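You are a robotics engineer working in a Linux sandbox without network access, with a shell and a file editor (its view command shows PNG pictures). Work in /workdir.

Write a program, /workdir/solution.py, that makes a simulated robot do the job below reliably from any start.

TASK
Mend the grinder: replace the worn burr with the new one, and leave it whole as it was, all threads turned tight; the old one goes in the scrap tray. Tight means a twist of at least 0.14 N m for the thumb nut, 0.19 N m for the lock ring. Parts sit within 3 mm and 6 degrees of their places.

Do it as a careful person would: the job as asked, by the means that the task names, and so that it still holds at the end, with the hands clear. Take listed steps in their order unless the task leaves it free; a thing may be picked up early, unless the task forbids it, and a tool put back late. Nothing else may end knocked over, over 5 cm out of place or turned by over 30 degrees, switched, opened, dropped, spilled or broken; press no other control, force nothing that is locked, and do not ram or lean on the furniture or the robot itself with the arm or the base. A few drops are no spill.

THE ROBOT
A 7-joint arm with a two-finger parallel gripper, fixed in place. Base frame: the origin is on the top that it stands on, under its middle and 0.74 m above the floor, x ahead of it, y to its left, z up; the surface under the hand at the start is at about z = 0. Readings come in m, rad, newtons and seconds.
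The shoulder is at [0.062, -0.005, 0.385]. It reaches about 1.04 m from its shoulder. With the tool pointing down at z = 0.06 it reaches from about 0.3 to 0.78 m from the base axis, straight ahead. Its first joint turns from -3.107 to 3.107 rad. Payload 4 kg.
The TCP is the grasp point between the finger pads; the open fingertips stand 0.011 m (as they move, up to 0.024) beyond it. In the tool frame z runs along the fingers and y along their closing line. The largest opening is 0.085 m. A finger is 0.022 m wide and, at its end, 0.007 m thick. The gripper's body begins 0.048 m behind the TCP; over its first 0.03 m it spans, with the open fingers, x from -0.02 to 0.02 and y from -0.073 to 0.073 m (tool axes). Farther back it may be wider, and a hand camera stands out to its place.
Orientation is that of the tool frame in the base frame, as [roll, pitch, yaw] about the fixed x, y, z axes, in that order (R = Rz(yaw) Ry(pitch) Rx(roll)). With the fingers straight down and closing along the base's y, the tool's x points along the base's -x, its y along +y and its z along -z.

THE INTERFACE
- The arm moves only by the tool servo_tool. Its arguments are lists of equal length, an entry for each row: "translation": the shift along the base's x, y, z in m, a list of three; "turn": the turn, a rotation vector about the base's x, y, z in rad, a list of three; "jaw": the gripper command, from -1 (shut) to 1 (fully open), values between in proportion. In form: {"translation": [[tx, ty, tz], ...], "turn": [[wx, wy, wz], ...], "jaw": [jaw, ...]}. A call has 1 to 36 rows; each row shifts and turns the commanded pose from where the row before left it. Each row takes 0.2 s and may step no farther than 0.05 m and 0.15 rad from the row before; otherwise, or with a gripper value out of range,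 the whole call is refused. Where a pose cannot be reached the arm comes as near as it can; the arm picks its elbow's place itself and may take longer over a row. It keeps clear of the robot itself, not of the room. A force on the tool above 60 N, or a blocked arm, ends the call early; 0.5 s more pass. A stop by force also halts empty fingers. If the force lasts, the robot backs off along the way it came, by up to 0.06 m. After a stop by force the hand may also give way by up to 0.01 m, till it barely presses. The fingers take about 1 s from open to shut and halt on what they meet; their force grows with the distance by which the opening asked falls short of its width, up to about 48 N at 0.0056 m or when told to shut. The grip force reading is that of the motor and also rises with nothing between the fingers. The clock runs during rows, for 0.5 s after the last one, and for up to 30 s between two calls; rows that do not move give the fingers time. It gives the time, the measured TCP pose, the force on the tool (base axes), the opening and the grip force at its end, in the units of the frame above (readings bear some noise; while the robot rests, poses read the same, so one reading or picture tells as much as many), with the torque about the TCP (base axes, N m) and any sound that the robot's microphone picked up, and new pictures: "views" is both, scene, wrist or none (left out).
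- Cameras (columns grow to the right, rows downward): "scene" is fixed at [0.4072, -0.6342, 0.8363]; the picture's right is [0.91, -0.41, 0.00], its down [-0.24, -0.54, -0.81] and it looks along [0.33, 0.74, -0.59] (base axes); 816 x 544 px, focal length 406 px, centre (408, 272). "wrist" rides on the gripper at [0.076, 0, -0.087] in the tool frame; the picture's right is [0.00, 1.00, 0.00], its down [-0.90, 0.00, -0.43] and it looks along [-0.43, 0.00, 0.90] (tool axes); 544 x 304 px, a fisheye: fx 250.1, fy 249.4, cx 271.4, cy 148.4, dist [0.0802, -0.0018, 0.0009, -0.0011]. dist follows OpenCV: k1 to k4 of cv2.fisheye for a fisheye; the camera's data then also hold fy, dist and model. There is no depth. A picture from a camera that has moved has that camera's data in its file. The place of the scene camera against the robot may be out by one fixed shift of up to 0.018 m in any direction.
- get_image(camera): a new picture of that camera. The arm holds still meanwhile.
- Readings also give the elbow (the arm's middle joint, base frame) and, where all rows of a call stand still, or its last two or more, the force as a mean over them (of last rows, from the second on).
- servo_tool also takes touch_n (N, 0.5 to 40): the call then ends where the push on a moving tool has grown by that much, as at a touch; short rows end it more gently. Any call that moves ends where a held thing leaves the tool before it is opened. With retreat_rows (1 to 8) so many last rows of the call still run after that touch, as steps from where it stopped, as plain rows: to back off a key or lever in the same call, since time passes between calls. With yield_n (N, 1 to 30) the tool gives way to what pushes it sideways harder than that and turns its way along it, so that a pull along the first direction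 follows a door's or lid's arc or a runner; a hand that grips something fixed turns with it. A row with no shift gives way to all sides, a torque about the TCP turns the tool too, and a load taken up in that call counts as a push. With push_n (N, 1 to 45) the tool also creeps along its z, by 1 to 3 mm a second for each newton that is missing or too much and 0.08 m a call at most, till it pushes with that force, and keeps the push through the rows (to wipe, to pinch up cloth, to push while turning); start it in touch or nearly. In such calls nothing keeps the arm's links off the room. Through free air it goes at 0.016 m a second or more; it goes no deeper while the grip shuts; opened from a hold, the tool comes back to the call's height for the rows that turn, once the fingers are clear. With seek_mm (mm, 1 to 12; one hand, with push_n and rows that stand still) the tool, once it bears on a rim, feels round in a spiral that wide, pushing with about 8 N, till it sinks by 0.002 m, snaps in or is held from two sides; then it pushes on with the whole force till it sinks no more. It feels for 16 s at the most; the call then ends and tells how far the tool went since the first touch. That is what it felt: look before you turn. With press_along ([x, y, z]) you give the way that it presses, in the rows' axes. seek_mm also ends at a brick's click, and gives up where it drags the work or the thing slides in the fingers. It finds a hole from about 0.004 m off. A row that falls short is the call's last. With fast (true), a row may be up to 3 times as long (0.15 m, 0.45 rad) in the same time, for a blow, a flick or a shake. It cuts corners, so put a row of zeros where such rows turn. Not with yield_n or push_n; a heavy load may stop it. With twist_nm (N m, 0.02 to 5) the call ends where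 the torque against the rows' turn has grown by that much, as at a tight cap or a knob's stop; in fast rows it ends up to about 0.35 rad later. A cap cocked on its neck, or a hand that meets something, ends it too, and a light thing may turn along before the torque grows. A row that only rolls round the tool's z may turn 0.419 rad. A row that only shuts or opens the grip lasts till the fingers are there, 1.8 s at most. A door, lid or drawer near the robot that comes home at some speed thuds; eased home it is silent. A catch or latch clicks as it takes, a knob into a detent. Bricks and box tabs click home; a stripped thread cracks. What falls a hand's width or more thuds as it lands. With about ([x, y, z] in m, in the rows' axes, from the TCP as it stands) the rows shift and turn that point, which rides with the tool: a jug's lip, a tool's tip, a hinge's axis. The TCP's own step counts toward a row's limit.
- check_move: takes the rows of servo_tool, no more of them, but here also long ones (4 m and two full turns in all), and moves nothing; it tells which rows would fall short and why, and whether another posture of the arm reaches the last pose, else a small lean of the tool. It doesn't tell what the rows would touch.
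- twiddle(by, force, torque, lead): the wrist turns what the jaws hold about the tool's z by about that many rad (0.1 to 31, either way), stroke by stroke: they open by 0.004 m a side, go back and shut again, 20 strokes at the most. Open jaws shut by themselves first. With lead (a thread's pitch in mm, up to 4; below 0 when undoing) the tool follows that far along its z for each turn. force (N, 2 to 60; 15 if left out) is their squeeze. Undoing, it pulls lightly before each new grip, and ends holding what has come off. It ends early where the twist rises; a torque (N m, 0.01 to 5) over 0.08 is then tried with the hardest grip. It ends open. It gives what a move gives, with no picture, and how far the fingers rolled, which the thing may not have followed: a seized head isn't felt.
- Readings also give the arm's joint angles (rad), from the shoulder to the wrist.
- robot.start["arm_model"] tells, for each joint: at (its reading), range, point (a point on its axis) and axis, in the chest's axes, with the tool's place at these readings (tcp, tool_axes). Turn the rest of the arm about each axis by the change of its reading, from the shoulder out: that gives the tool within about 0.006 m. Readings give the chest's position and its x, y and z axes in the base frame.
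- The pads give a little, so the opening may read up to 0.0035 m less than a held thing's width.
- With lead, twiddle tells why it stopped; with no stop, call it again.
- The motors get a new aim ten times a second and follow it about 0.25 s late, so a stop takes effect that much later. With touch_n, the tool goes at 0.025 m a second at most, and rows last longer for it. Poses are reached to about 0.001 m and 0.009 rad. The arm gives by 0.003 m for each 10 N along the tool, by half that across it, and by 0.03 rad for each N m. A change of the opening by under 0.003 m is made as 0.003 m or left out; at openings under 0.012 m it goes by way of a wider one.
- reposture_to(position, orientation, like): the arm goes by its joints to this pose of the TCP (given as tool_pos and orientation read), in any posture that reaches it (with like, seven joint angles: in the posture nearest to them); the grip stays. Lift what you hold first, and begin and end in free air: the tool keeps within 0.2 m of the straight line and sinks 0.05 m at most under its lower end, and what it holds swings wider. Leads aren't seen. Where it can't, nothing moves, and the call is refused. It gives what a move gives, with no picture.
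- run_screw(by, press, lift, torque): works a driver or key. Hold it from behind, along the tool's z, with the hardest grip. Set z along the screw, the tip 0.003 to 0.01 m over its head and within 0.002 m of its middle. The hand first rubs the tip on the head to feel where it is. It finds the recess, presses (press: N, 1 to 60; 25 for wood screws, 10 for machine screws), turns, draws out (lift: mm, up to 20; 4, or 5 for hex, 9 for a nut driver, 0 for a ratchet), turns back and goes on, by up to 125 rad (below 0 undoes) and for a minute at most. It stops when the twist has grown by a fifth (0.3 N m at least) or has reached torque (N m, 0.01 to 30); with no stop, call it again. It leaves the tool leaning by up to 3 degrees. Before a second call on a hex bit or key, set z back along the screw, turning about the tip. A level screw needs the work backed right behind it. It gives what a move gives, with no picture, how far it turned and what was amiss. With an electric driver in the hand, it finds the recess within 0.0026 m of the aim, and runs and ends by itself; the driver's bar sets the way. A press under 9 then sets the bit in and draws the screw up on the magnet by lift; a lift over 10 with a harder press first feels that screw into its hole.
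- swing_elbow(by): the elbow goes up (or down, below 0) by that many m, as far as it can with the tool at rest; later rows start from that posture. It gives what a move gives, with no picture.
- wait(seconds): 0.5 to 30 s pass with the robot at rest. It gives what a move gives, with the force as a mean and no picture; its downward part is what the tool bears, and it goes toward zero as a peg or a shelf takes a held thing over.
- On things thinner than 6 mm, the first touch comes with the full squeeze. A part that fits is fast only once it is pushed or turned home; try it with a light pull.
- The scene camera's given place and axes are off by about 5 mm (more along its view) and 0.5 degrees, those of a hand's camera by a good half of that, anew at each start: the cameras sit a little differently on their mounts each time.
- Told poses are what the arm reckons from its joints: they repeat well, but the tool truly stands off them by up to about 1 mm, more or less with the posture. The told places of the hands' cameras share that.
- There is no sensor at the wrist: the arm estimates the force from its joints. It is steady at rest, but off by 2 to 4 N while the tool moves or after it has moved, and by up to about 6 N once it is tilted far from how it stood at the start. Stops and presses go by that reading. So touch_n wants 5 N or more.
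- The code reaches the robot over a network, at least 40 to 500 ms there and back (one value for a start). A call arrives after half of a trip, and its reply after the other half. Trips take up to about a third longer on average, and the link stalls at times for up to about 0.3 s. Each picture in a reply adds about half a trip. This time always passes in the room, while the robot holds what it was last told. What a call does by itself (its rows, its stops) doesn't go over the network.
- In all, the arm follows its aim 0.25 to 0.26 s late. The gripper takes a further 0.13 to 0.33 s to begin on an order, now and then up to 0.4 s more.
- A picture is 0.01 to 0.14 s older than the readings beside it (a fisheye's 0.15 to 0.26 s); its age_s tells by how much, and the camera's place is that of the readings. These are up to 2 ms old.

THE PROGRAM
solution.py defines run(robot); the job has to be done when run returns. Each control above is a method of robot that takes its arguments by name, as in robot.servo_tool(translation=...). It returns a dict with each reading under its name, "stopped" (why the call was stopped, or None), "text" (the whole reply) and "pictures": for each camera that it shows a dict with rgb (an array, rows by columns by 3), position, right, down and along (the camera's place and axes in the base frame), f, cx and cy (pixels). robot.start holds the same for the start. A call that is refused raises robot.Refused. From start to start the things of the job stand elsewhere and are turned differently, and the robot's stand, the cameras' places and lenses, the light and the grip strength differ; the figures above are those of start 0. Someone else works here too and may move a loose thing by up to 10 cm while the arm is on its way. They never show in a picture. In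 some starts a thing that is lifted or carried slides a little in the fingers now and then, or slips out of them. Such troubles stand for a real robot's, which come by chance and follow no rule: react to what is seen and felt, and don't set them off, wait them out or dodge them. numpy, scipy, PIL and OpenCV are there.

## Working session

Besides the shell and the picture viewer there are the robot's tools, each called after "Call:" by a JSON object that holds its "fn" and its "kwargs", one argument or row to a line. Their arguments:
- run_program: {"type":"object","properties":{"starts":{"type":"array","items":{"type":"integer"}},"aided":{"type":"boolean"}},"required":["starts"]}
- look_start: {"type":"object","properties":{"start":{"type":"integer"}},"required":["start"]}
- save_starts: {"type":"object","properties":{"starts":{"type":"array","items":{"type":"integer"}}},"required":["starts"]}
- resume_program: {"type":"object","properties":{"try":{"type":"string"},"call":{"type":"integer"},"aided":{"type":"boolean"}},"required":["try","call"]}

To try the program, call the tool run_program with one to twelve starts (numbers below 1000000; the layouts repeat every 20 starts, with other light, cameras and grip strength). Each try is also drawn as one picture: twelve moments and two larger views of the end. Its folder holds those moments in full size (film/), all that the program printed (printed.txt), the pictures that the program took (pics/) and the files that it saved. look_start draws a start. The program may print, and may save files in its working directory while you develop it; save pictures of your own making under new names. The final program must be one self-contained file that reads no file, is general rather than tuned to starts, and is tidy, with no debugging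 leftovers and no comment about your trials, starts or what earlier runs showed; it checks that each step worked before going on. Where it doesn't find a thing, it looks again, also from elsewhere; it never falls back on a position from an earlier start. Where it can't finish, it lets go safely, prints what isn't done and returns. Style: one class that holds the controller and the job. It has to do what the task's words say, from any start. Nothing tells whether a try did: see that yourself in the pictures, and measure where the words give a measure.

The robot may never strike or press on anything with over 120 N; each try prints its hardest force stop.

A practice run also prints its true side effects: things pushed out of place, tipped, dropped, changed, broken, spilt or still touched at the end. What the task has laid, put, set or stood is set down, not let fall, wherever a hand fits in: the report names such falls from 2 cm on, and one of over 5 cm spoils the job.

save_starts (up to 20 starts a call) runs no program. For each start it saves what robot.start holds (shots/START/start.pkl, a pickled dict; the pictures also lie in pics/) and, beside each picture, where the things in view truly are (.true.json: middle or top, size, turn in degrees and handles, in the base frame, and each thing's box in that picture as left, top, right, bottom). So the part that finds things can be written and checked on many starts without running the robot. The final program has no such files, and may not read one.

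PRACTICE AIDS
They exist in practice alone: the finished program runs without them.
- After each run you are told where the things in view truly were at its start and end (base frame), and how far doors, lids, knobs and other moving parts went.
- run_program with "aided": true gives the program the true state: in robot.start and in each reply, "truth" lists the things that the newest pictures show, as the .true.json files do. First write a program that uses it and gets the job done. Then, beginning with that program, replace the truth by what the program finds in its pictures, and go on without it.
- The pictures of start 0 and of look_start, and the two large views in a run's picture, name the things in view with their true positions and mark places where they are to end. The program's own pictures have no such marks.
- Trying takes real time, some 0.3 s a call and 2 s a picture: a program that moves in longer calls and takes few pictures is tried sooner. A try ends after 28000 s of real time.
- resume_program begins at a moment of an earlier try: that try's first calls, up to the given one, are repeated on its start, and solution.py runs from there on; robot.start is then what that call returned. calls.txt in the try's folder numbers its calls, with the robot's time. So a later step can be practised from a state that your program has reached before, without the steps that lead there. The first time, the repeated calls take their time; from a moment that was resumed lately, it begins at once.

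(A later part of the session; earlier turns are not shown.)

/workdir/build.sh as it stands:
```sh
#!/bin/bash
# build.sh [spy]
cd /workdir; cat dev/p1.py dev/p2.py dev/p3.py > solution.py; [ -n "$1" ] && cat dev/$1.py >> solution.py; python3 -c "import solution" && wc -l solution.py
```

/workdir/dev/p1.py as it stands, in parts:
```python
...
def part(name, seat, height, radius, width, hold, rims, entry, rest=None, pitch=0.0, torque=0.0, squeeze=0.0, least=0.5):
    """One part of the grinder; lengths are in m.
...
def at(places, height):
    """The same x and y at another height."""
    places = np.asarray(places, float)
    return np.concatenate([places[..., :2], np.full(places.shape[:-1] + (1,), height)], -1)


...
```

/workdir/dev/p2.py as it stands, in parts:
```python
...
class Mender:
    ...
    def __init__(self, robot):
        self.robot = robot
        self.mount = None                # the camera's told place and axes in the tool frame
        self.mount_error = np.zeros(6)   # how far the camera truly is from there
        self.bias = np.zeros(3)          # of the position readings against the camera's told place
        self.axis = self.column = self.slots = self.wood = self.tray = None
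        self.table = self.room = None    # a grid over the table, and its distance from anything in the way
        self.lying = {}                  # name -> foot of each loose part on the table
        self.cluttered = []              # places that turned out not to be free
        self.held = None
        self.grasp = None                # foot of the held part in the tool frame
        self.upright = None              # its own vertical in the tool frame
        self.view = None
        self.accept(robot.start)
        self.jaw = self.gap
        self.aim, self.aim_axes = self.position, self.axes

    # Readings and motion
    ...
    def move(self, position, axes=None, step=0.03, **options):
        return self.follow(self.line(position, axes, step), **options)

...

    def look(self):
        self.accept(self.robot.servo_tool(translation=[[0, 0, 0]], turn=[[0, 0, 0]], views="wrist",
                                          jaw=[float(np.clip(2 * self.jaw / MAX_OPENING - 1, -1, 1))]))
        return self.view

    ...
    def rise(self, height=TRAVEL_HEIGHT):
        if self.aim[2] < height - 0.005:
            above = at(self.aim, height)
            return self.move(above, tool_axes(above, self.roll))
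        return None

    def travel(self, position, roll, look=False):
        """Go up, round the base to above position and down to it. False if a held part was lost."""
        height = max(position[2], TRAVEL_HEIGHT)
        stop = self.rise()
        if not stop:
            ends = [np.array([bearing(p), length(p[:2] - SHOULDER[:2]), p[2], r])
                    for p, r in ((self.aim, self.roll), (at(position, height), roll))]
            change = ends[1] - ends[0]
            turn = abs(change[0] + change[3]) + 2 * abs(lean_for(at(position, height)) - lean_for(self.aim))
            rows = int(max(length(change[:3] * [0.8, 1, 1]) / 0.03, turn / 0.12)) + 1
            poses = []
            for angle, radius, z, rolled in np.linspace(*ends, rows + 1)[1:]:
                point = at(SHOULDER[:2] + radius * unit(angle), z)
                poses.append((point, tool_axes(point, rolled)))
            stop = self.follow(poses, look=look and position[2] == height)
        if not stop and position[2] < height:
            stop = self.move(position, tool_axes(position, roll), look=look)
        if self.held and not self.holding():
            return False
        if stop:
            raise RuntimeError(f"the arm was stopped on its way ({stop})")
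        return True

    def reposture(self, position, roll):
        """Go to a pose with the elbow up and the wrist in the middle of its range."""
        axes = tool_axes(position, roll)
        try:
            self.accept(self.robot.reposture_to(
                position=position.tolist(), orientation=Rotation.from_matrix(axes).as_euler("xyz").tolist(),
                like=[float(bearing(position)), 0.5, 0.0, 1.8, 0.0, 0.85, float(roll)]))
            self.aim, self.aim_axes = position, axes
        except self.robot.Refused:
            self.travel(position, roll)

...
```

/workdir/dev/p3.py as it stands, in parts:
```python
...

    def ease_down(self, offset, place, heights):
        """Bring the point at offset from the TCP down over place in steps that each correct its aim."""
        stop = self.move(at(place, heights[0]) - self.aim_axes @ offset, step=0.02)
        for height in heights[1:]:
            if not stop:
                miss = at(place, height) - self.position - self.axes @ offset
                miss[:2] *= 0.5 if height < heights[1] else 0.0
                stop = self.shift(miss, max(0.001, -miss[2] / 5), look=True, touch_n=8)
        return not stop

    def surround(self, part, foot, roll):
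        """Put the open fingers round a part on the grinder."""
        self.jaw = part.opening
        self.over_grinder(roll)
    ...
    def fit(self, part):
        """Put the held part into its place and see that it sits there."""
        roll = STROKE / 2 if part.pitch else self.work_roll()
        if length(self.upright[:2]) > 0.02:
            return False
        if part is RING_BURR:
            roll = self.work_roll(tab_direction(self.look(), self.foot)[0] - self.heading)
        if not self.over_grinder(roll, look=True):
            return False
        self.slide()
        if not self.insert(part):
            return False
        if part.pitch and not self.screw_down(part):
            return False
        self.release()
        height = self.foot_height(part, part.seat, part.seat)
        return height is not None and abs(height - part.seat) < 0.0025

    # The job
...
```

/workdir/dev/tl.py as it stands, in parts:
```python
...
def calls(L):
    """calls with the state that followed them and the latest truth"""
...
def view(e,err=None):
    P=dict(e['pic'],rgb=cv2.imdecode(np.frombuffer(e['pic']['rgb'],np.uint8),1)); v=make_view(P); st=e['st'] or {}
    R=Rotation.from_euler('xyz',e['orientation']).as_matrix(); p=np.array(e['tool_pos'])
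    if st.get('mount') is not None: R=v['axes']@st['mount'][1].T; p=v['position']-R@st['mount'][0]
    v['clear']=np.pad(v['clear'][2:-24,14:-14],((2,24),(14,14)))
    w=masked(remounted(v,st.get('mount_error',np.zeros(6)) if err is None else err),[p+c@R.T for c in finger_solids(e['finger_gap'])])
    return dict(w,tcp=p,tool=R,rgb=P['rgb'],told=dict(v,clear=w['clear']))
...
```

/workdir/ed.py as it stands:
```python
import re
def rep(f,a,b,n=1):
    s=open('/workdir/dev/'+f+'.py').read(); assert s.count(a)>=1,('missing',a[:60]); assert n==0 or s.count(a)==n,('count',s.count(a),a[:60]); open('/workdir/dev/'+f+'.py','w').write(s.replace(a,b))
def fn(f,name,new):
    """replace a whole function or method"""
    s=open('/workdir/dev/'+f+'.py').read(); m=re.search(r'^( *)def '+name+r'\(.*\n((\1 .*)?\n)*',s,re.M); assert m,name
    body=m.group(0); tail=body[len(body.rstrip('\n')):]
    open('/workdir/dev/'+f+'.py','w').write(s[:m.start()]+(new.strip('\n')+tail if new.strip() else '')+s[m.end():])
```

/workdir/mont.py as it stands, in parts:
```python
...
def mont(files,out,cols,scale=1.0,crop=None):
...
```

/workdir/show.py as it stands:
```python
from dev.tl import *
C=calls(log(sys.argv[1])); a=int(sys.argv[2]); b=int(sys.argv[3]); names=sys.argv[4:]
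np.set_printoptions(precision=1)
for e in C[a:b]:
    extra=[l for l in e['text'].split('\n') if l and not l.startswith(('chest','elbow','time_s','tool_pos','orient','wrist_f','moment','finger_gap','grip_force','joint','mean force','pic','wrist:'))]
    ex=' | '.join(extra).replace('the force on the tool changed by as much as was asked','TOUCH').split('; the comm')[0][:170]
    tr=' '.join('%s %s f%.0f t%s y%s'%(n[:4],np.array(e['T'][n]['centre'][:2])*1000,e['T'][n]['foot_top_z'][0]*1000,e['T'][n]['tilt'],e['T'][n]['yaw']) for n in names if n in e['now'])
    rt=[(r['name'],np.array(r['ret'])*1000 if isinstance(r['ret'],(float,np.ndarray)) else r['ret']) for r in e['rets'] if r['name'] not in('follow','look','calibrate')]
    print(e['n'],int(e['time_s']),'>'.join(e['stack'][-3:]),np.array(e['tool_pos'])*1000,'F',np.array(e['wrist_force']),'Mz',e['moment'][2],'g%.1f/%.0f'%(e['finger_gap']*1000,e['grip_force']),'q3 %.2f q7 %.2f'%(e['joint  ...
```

```bash
cd /workdir && cat > rets.py <<'E'
from dev.tl import *
np.set_printoptions(precision=1)
for run in sys.argv[1:]:
    C=calls(log(run)); print('==',run)
    for e in C:
        for r in e['rets']:
            if r['name']=='calibrate': print(e['n'],'calib',r['ret'][0]*1000,'res',r['ret'][1][:-7]*.25)
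            elif r['name']=='close_on': print(e['n'],'close',r['args'][0],r['ret'],r['state']['grasp']*1000,e['finger_gap'],e['grip_force'])
            elif r['name'] in('slide','insert','fit','on_grinder','screw_down','scrap') or (r['name'] in('pick','park','take_off') and not r['ret']): print(e['n'],r['name'],r['args'][:1],r['ret']*1000 if isinstance(r['ret'],np.ndarray) else r['ret'])
E
python3 rets.py 013_start0 013_start2
```

```text
== 013_start0
9 calib [ -0.6   0.3   2.9  -1.3   3.7   1.7 389.5 119.5   0. ] res [-0.1  0.2 -0.   0.2  0.4  0.1  0.  -0.3  0.1  0.  -0.5 -0.6]
18 close lid True [-1.4 -0.  39.4] 0.018 48.4
32 close hopper True [-1.8  0.  55.7] 0.0572 29.6
85 close lock ring True [ 0.3  0.  35.9] 0.0592 22.2
99 close ring burr True [-0.2  0.  39. ] 0.0464 46.7
116 calib [ -1.3   0.8   8.6  -0.7   7.    2.5 389.6 119.9   0. ] res [-0.  -0.  -0.  -0.  -0.2  0.3  0.5 -0.2 -0.1  0.3  0.1 -0.3]
209 close thumb nut True [ 1.1 -0.  25.6] 0.022 48.0
223 close feeder True [ 0.1  0.  25.9] 0.0204 47.9
237 close worn burr True [-0.1 -0.  41.9] 0.0204 47.7
247 scrap ['worn burr'] True
250 pick ['new burr'] False
259 close new burr True [ 0.6 -0.  41.3] 0.0204 48.0
262 slide [] [0.2 0.  0. ]
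272 insert ['new burr'] True
274 fit ['new burr'] False
278 on_grinder ['new burr'] [389.9 120.  135. ]
284 close new burr True [ 0.3 -0.  42.8] 0.0204 47.6
287 slide [] [0.3 0.1 0. ]
297 insert ['new burr'] True
299 fit ['new burr'] False
303 on_grinder ['new burr'] None
318 pick ['new burr'] False
326 pick ['new burr'] False
331 pick ['new burr'] False
== 013_start2
9 calib [  4.4  -0.1  -2.2  -0.7   4.3   1.3 438.8 269.6  -0. ] res [-0.4 -0.1  0.3  0.4 -0.1 -0.1  0.9 -0.1  0.   0.5 -0.2 -0.2]
18 close lid True [ 1.4  0.  39.3] 0.018 43.4
32 close hopper True [-0.1 -0.  55.7] 0.0569 17.1
79 close lock ring True [ 2.6  0.  35.5] 0.0587 16.7
93 close ring burr True [ 1.3  0.  39.8] 0.0461 43.2
110 calib [  4.4   0.3  -3.1  -0.2   3.4   1.  438.8 269.9  -0. ] res [-0.2  0.4  0.   0.   0.1  0.1  0.1 -0.1  0.1 -0.2 -0.2 -0.1]
205 close thumb nut True [ 2.3  0.  26. ] 0.022 43.9
219 close feeder True [ 1.4 -0.  26.1] 0.0205 43.9
233 close worn burr True [ 1.2 -0.  42.1] 0.0205 43.9
243 scrap ['worn burr'] True
248 close new burr True [ 1.2  0.  42.2] 0.0209 43.7
251 slide [] [0.2 0.1 0. ]
261 insert ['new burr'] True
263 fit ['new burr'] True
269 close feeder True [ 2.2 -0.  25.8] 0.0205 43.4
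272 slide [] [0.1 0.  0. ]
282 insert ['feeder'] True
284 fit ['feeder'] False
288 on_grinder ['feeder'] None
321 pick ['feeder'] False
325 pick ['feeder'] False
329 pick ['feeder'] False
333 pick ['feeder'] False
337 pick ['feeder'] False
```

```bash
cd /workdir && python3 show.py 013_start0 248 279 'new burr' | cut -c1-260; cat > pics.py <<'E'
from dev.tl import *
L=[]
for a in sys.argv[2:]:
    run,ns=a.split(':'); C=calls(log(run))
    for n in ns.split(','):
        e=C[int(n)]
        if 'pic' not in e: print('no pic',run,n); continue
        im=view(e)['rgb']; im=im.copy() if sys.argv[1]=='f' else cv2.resize(im[70:270,172:372],None,fx=2,fy=2,interpolation=cv2.INTER_CUBIC)
        cv2.putText(im,f'{run[4:]}:{n} '+'>'.join(e['stack'][-2:]),(3,12),0,.4,(0,255,0)); L.append(im)
mont(L,'v/a.png',3 if sys.argv[1]=='f' else 4)
E
python3 pics.py c 013_start0:249,250,274,299,302,303 013_start2:263,284,287,288,219,233
python3 - <<'E'
from dev.tl import *
for run in ('013_start0','013_start2'):
    C=calls(log(run)); D=[r['state']['position']-r['state']['aim'] for e in C if 'pic' in e for r in e['rets'][:1]]
    print(C[-1]['st']['bias']*1000,[np.mean(D[i:i+20],0)*1000 for i in range(8,len(D),20)])
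E
```

```text
248 589 pick>search>travel [380.5 -59.2 329.2] F [-1.   0.5 -0.1] Mz -0.11 g85.3/0 q3 0.24 q7 0.06 new  [380. -59.] f0 t0 y11.0  
249 591 pick>search>travel [380.8 -59.  169.6] F [-0.6  0.2  0.8] Mz -0.07 g85.3/0 q3 0.20 q7 0.22 new  [380. -59.] f0 t0 y11.0  spot=[379.6 -58.7   0. ] search=[379.6 -58.7   0. ]
250 593 deliver>retrieve>pick [379.3 -58.5  71. ] F [0.  0.4 0.1] Mz -0.04 g46.4/0 q3 0.05 q7 0.28 new  [ 434. -114.] f0 t0 y18.0  spot=None pick=False retrieve=False
251 596 search>travel>rise [379.6 -58.6 330.2] F [-1.   0.9  0. ] Mz -0.16 g85.3/0 q3 0.28 q7 0.06 new  [ 434. -114.] f0 t0 y18.0  
252 597 pick>search>travel [379.6 -58.7 329.7] F [-1.1  0.9  0.1] Mz -0.16 g85.3/0 q3 0.28 q7 0.06 new  [ 434. -114.] f0 t0 y18.0  
253 600 pick>search>travel [379.7 -58.6 169.7] F [0.9 1.2 1.3] Mz 0.02 g85.3/0 q3 0.20 q7 0.21 new  [ 434. -114.] f0 t0 y18.0  spot=None spot=[ 433.5 -113.2    0. ] search=[ 433.5 -113.2    0. ]
254 602 pick>travel>rise [379.5 -58.4 329.8] F [-0.5  0.6  0.2] Mz -0.22 g46.4/0 q3 0.27 q7 0.06 new  [ 434. -114.] f0 t0 y18.0  
255 604 retrieve>pick>travel [ 433.6 -113.5  329.4] F [ 0.   0.8 -0.1] Mz -0.12 g46.4/0 q3 0.30 q7 0.26 new  [ 434. -114.] f0 t0 y18.0  
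256 606 retrieve>pick>travel [ 433.2 -113.3  169.3] F [-0.3  0.5 -0.4] Mz -0.01 g46.4/0 q3 0.24 q7 0.39 new  [ 434. -114.] f0 t0 y18.0  
257 608 deliver>retrieve>pick [ 433.  -113.5   71.6] F [-0.3 -0.1 -1.3] Mz -0.04 g46.4/0 q3 0.13 q7 0.45 new  [ 434. -114.] f0 t0 y18.0  spot=[ 433.8 -113.5    0. ]
258 611 deliver>retrieve>pick [ 433.8 -113.4   41.2] F [-0.8 -0.2  0.1] Mz 0.01 g46.4/0 q3 0.10 q7 0.46 new  [ 434. -114.] f0 t0 y18.0  spot=[ 433.7 -113.6    0. ]
259 613 pick>close_on>set_jaw [ 433.9 -113.4   41.3] F [-0.8 -0.1  0.2] Mz 0.01 g20.4/48 q3 0.10 q7 0.46 new  [ 435. -113.] f0 t0 y19.0  close_on=True
260 615 retrieve>pick>shift [ 433.4 -113.2   71.6] F [-0.1  0.  -1. ] Mz -0.21 g20.4/47 q3 0.13 q7 0.45 new  [ 434. -113.] f30 t0 y19.0  pick=True retrieve=True
261 618 over_grinder>travel>rise [ 433.3 -113.5  330.5] F [ 0.9  0.2 -1.9] Mz -0.13 g20.4/48 q3 0.33 q7 0.27 new  [ 434. -114.] f289 t0 y19.0  
262 623 fit>over_grinder>travel [389.6 120.4 329.3] F [-0.1 -0.3 -0.8] Mz -0.13 g20.4/48 q3 0.09 q7 -0.25 new  [390. 121.] f288 t0 y31.0  slide=[0.2 0.  0. ]
263 625 fit>insert>ease_down [389.  120.1 232.9] F [-0.9  0.9 -0.5] Mz -0.04 g20.4/48 q3 0.08 q7 -0.23 new  [390. 120.] f192 t0 y31.0  
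264 627 insert>ease_down>shift [388.9 120.3 228.7] F [ 0.  -0.9 -0.9] Mz -0.08 g20.4/48 q3 0.08 q7 -0.23 new  [390. 120.] f187 t0 y31.0  
265 629 insert>ease_down>shift [389.  120.1 225.9] F [-1.6  0.9 -0.6] Mz -0.03 g20.4/48 q3 0.08 q7 -0.23 new  [389. 120.] f185 t0 y31.0  
266 630 insert>ease_down>shift [389.9 119.8 224.5] F [-0.6  1.1 -1. ] Mz -0.01 g20.4/48 q3 0.08 q7 -0.23 new  [390. 120.] f183 t0 y31.0  
267 632 insert>ease_down>shift [389.9 119.7 222. ] F [-0.6 -0.7 -0.1] Mz 0.02 g20.4/48 q3 0.08 q7 -0.23 new  [390. 120.] f181 t0 y31.0  
268 634 insert>ease_down>shift [389.9 119.7 220.7] F [-0.8 -0.6 -1.4] Mz 0.01 g20.4/47 q3 0.08 q7 -0.22 new  [390. 120.] f179 t0 y31.0  
269 636 insert>lower>shift [389.8 119.7 215.9] F [0.4 1.2 0.3] Mz 0.05 g20.4/48 q3 0.08 q7 -0.22 new  [390. 120.] f174 t0 y31.0  
270 641 insert>lower>shift [389.5 119.8 179. ] F [-0.4  0.1 -1.1] Mz 0.06 g20.4/48 q3 0.07 q7 -0.21 new  [390. 120.] f138 t0 y31.0  
271 643 insert>lower>shift [389.7 119.7 175.3] F [-1.1  1.2  0.2] Mz 0.04 g20.4/48 q3 0.07 q7 -0.21 new  [390. 120.] f134 t0 y31.0 stopped in row 8: TOUCH 
272 644 fit>insert>look [389.7 119.7 175.3] F [-1.   1.2  0.1] Mz 0.05 g20.4/48 q3 0.07 q7 -0.21 new  [390. 120.] f134 t0 y31.0  insert=True
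273 646 fit>release>set_jaw [389.6 119.8 175.2] F [-1.1  0.4 -0.7] Mz 0.0 g46.4/0 q3 0.07 q7 -0.22 new  [390. 120.] f134 t0 y31.0  
274 648 fit>release>shift [389.4 119.8 205.4] F [-0.5 -0.2  0.3] Mz -0.04 g46.4/0 q3 0.08 q7 -0.23 new  [390. 120.] f134 t0 y31.0  foot_height=None fit=False
275 650 over_grinder>travel>rise [389.3 119.4 330. ] F [-0.9  0.1 -1.3] Mz -0.17 g85.3/0 q3 0.08 q7 -0.26 new  [390. 120.] f134 t0 y31.0  
276 651 on_grinder>over_grinder>travel [390.2 120.4 329.9] F [ 0.1 -1.4 -1.9] Mz -0.13 g85.3/0 q3 0.08 q7 -0.25 new  [390. 120.] f134 t0 y31.0  
277 653 deliver>retrieve>on_grinder [389.7 119.9 260. ] F [ 0.1  1.2 -0.2] Mz 0.03 g85.3/0 q3 0.16 q7 -0.72 new  [390. 120.] f134 t0 y31.0  
278 656 deliver>retrieve>on_grinder [389.3 120.2 260. ] F [ 0.2  0.8 -0.7] Mz -0.1 g85.3/0 q3 -0.54 q7 0.55 new  [390. 120.] f134 t0 y31.0  on_grinder=[389.9 120.  135. ]
[-0.45 -0.08 -0.  ] [array([-0.09, -0.23, -0.09]), array([-0.53, -0.18, -0.38]), array([-0.6 , -0.07, -1.35]), array([-0.38,  0.08, -0.2 ]), array([-0.55,  0.1 , -0.35]), array([-0.38,  0.  , -0.88])]
[-0.49  0.1   0.  ] [array([-1.44, -0.64, -0.58]), array([-2.11, -0.61, -0.45]), array([-2.06, -0.61, -1.15]), array([-2.06, -0.09, -0.17]), array([-1.77,  0.19, -0.34]), array([-2.07,  0.67, -1.14])]
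```

View /workdir/v/a.png

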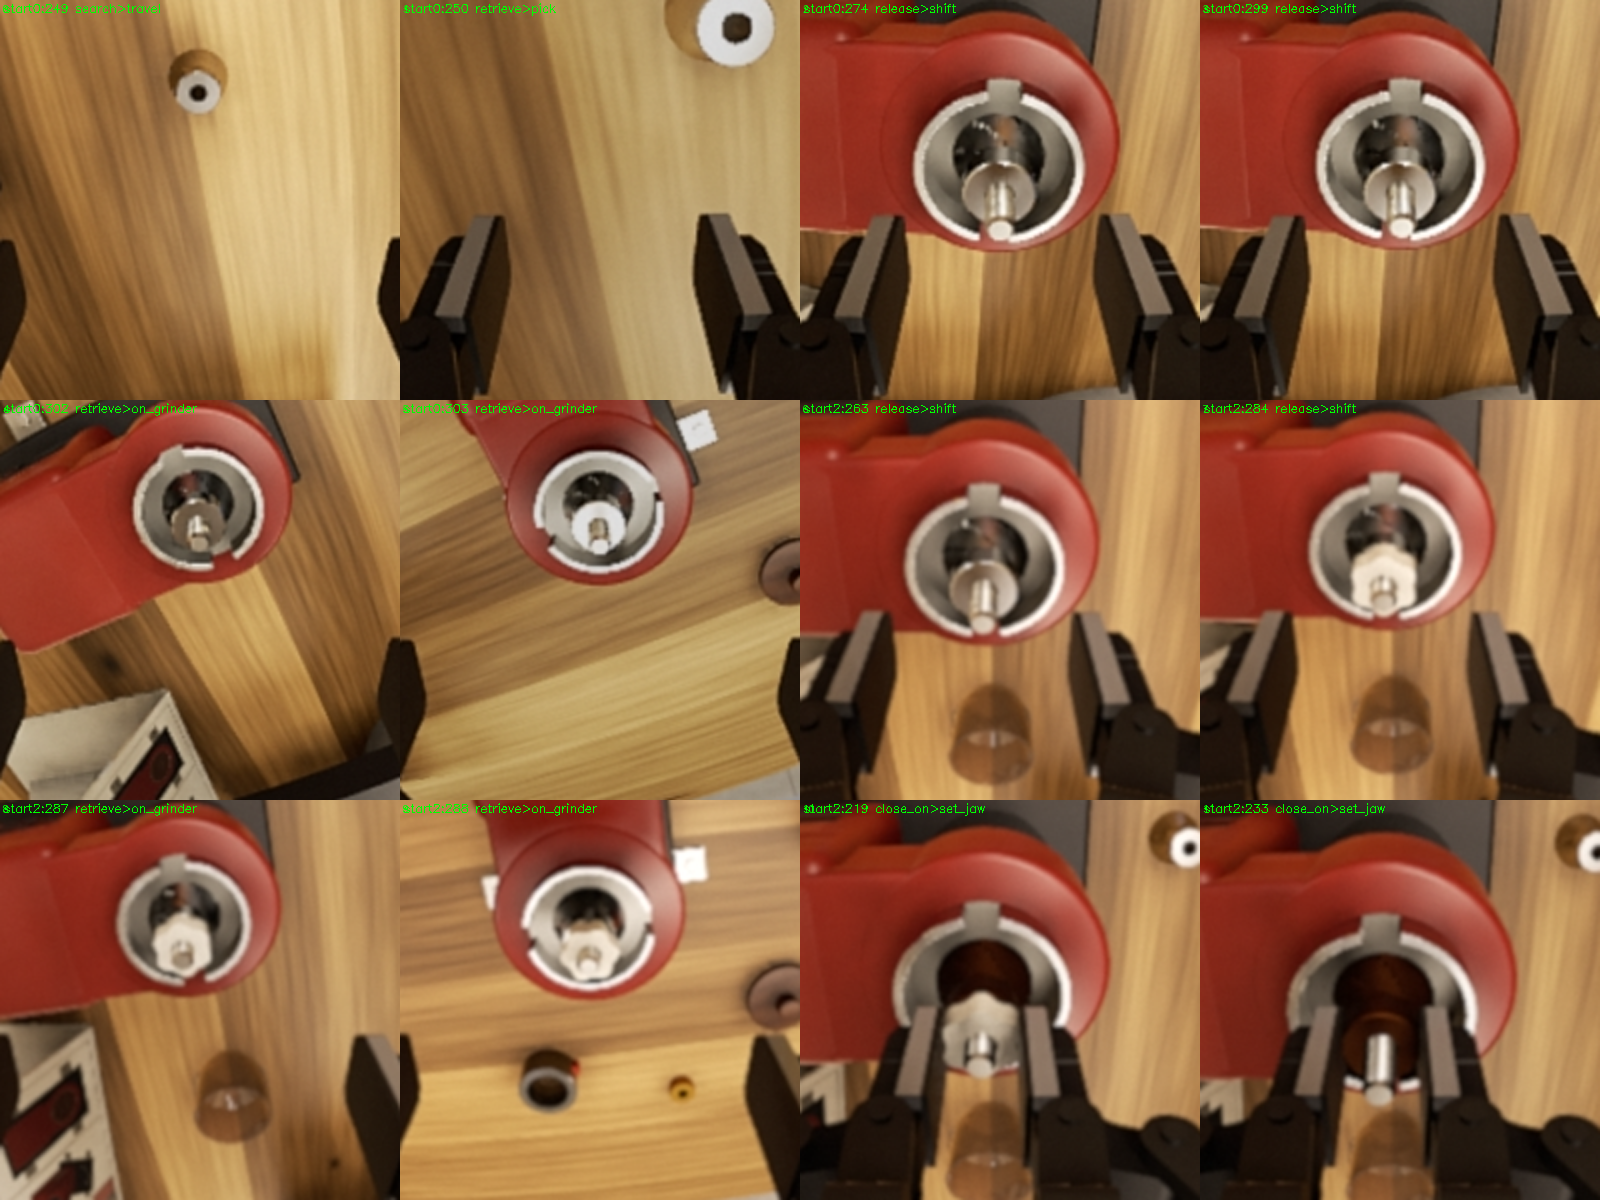

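```bash
cd /workdir && python3 - <<'E'
from dev.tl import *
for run in ('013_start0','013_start2'):
    C=calls(log(run))
    print([(r['args'][0][:2],r['ret'] and round(float(r['ret'])*1000,1),round(e['T'][TN.get(r['args'][0],r['args'][0])]['foot_top_z'][0]*1000)) for e in C for r in e['rets'] if r['name']=='foot_height'])
from ed import *
rep('p2','''    def look(self):
''','''    def trim(self, level=False):
        """In free air, put half of what the hand stands off its commanded pose down to that pose."""
        self.aim = (self.aim + self.position) / 2
        if level:
            self.aim_axes = Rotation.from_matrix([self.aim_axes, self.axes]).mean().as_matrix()

    def look(self):
''')
rep('p2','''        stop = self.rise()
        if not stop:
''','''        stop = self.rise()
        if not stop:
            self.trim(level=True)
''')
rep('p2','''            self.aim, self.aim_axes = position, axes
''','''            self.aim, self.aim_axes = self.position, self.axes
''')
fn('p3','ease_down','''
    def ease_down(self, offset, place, heights):
        """Bring the point at offset from the TCP down over place in steps that each correct its aim."""
        stop = self.move(at(place, heights[0]) - self.axes @ offset, step=0.02)
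        for height in heights[1:]:
            if stop:
                break
            if height < heights[1]:
                self.trim()
            goal = at(place, height) - self.axes @ offset
            stop = self.move(goal, step=max(0.001, (self.aim[2] - goal[2]) / 5), look=True, touch_n=8)
        return not stop
''')
rep('p3','''        return height is not None and abs(height - part.seat) < 0.0025
''','''        return True
''')
E
./build.sh spy
```

```text
[('lo', 137.8, 135), ('lo', 139.4, 136), ('lo', 138.1, 137), ('lo', 139.4, 138), ('lo', 140.3, 138), ('lo', 140.8, 139), ('th', 169.2, 169), ('th', 169.6, 169), ('th', 170.0, 170), ('th', 170.8, 170), ('th', 171.1, 171), ('th', 171.6, 171), ('th', 171.8, 172), ('th', 172.4, 172), ('th', 172.8, 173), ('th', 173.6, 173), ('th', 173.5, 174), ('th', 174.1, 174), ('th', 174.8, 175), ('th', 175.9, 175), ('th', 175.8, 176), ('th', 176.1, 176), ('ne', None, 134), ('ne', None, 134)]
[('lo', 134.1, 135), ('lo', 134.6, 136), ('lo', 135.9, 137), ('lo', 136.5, 138), ('lo', 137.6, 138), ('lo', 137.7, 139), ('th', 169.1, 169), ('th', 169.4, 169), ('th', 170.2, 170), ('th', 170.6, 170), ('th', 171.0, 171), ('th', 171.8, 171), ('th', 172.1, 172), ('th', 172.3, 172), ('th', 172.9, 173), ('th', 173.3, 173), ('th', 174.3, 174), ('th', 174.5, 174), ('th', 175.2, 175), ('th', 176.5, 175), ('th', 176.0, 176), ('th', 176.0, 176), ('ne', 133.0, 134), ('fe', None, 160)]
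1005 solution.py
```

Call:
{"fn": "run_program", "kwargs": {
  "starts": [0,2,7,8,13,19],
  "aided": true
}}

```text
start 0: the program ran to its end; ended at 3673 s after 1722 calls; force stops 0; side effects: none; picture: runs/014_start0/film.png
truly, at the start (base frame, m): new burr middle [0.38, -0.059, 0.013], turned 11.0 degrees; lock ring middle [0.39, 0.12, 0.153], turned 0.0 degrees; bean hopper middle [0.39, 0.12, 0.192], turned 0.0 degrees; hopper lid middle [0.39, 0.12, 0.23], turned 0.0 degrees; scrap tray top [0.679, 0.204, 0.004], turned -6.0 degrees
truly, at the end (base frame, m): new burr middle [0.39, 0.12, 0.147], turned 25.0 degrees; bean feeder middle [0.39, 0.12, 0.165], turned 0.0 degrees; thumb nut middle [0.39, 0.12, 0.175], turned 12.0 degrees; ring burr middle [0.385, -0.068, 0.014], turned -12.0 degrees; lock ring middle [0.553, 0.29, 0.018], turned 48.0 degrees; bean hopper middle [0.579, 0.1, 0.03], turned 7.0 degrees; hopper lid middle [0.491, -0.033, 0.014], turned -8.0 degrees; worn burr middle [0.679, 0.208, 0.017], turned 18.0 degrees; scrap tray top [0.679, 0.204, 0.004], turned -6.0 degrees
Stopped: the ring burr could not be put in its place. Not done: fit the ring burr, fit the lock ring, fit the hopper, fit the lid.

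start 2: the program ran to its end; ended at 1032 s after 515 calls; force stops 0; side effects: none; picture: runs/014_start2/film.png
truly, at the start (base frame, m): new burr middle [0.46, 0.164, 0.013], turned -57.0 degrees; lock ring middle [0.44, 0.27, 0.153], turned 0.0 degrees; bean hopper middle [0.44, 0.27, 0.192], turned 0.0 degrees; hopper lid middle [0.44, 0.27, 0.23], turned 0.0 degrees; scrap tray top [0.604, 0.43, 0.004], turned 28.0 degrees; leaflet middle [0.12, 0.496, 0.133], turned -9.0 degrees
truly, at the end (base frame, m): lock ring middle [0.44, 0.27, 0.153], turned 104.0 degrees; bean hopper middle [0.44, 0.27, 0.192], turned -1.0 degrees; hopper lid middle [0.44, 0.271, 0.23], turned 0.0 degrees; worn burr middle [0.604, 0.434, 0.017], turned 38.0 degrees; scrap tray top [0.604, 0.43, 0.004], turned 28.0 degrees; scrap tray middle [0.604, 0.43, 0.013], turned 28.0 degrees
The grinder is whole with its new burr, and the worn one is in the scrap tray.

start 7: the program ran to its end; ended at 2008 s after 1093 calls; force stops 0; side effects: none; picture: runs/014_start7/film.png
truly, at the start (base frame, m): new burr middle [0.397, 0.192, 0.013], turned -23.0 degrees; lock ring middle [0.54, 0.17, 0.153], turned 0.0 degrees; bean hopper middle [0.54, 0.17, 0.192], turned 0.0 degrees; hopper lid middle [0.54, 0.17, 0.23], turned 0.0 degrees; scrap tray top [0.831, 0.263, 0.004], turned -5.0 degrees
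truly, at the end (base frame, m): new burr middle [0.54, 0.17, 0.147], turned -153.0 degrees; bean feeder middle [0.54, 0.17, 0.165], turned 1.0 degrees; thumb nut middle [0.54, 0.17, 0.175], turned 52.0 degrees; ring burr middle [0.356, 0.146, 0.014], turned 53.0 degrees; lock ring middle [0.679, 0.05, 0.018], turned 22.0 degrees; bean hopper middle [0.434, 0.018, 0.03], turned -1.0 degrees; hopper lid middle [0.559, 0.006, 0.014], turned -4.0 degrees; worn burr middle [0.829, 0.265, 0.017], turned 17.0 degrees; scrap tray top [0.831, 0.263, 0.004], turned -5.0 degrees; leaflet middle [0.197, 0.411, 0.133], turned 16.0 degrees
Stopped: the ring burr could not be put in its place. Not done: fit the ring burr, fit the lock ring, fit the hopper, fit the lid.

start 8: the program ran to its end; ended at 1867 s after 974 calls; force stops 0; side effects: none; picture: runs/014_start8/film.png
truly, at the start (base frame, m): new burr middle [0.357, 0.26, 0.013], turned 81.0 degrees; lock ring middle [0.49, 0.12, 0.153], turned 0.0 degrees; bean hopper middle [0.49, 0.12, 0.192], turned 0.0 degrees; hopper lid middle [0.49, 0.12, 0.23], turned 0.0 degrees; scrap tray top [0.744, 0.262, 0.004], turned -20.0 degrees
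truly, at the end (base frame, m): new burr middle [0.49, 0.12, 0.147], turned 62.0 degrees; bean feeder middle [0.49, 0.12, 0.165], turned 4.0 degrees; thumb nut middle [0.49, 0.12, 0.175], turned 51.0 degrees; ring burr middle [0.58, 0.356, 0.014], turned 34.0 degrees; lock ring middle [0.464, 0.363, 0.018], turned 61.0 degrees; bean hopper middle [0.672, 0.143, 0.03], turned 9.0 degrees; hopper lid middle [0.629, 0.001, 0.014], turned -4.0 degrees; worn burr middle [0.739, 0.263, 0.017], turned 19.0 degrees; scrap tray top [0.744, 0.262, 0.004], turned -20.0 degrees; scrap tray middle [0.744, 0.262, 0.013], turned -20.0 degrees
Stopped: the ring burr could not be put in its place. Not done: fit the ring burr, fit the lock ring, fit the hopper, fit the lid.

start 13: the program ran to its end; ended at 1119 s after 510 calls; force stops 0; side effects: none; picture: runs/014_start13/film.png
truly, at the start (base frame, m): new burr middle [0.26, 0.122, 0.013], turned 80.0 degrees; lock ring middle [0.39, 0.17, 0.153], turned 0.0 degrees; bean hopper middle [0.39, 0.17, 0.192], turned 0.0 degrees; hopper lid middle [0.39, 0.17, 0.23], turned 0.0 degrees; scrap tray top [0.564, 0.23, 0.004], turned 26.0 degrees; leaflet middle [0.023, 0.411, 0.133], turned 16.0 degrees
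truly, at the end (base frame, m): lock ring middle [0.39, 0.17, 0.153], turned 106.0 degrees; bean hopper middle [0.39, 0.17, 0.192], turned 1.0 degrees; hopper lid middle [0.39, 0.171, 0.23], turned -1.0 degrees; worn burr middle [0.563, 0.234, 0.017], turned 24.0 degrees; scrap tray top [0.564, 0.23, 0.004], turned 26.0 degrees; scrap tray middle [0.564, 0.23, 0.013], turned 26.0 degrees
The grinder is whole with its new burr, and the worn one is in the scrap tray.

start 19: the program ran to its end; ended at 1138 s after 532 calls; force stops 0; side effects: none; picture: runs/014_start19/film.png
truly, at the start (base frame, m): new burr middle [0.495, -0.652, 0.013], turned 112.0 degrees; lock ring middle [0.205, -0.587, 0.153], turned 135.0 degrees; bean hopper middle [0.205, -0.587, 0.192], turned 135.0 degrees; hopper lid middle [0.205, -0.587, 0.23], turned 135.0 degrees; scrap tray top [-0.005, -0.525, 0.004], turned 158.0 degrees
truly, at the end (base frame, m): lock ring middle [0.205, -0.587, 0.153], turned -155.0 degrees; bean hopper middle [0.205, -0.587, 0.192], turned 134.0 degrees; hopper lid middle [0.205, -0.587, 0.23], turned 134.0 degrees; worn burr middle [-0.007, -0.527, 0.017], turned 83.0 degrees; scrap tray top [-0.005, -0.525, 0.004], turned 158.0 degrees; scrap tray middle [-0.005, -0.525, 0.013], turned 158.0 degrees
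The grinder is whole with its new burr, and the worn one is in the scrap tray.
```

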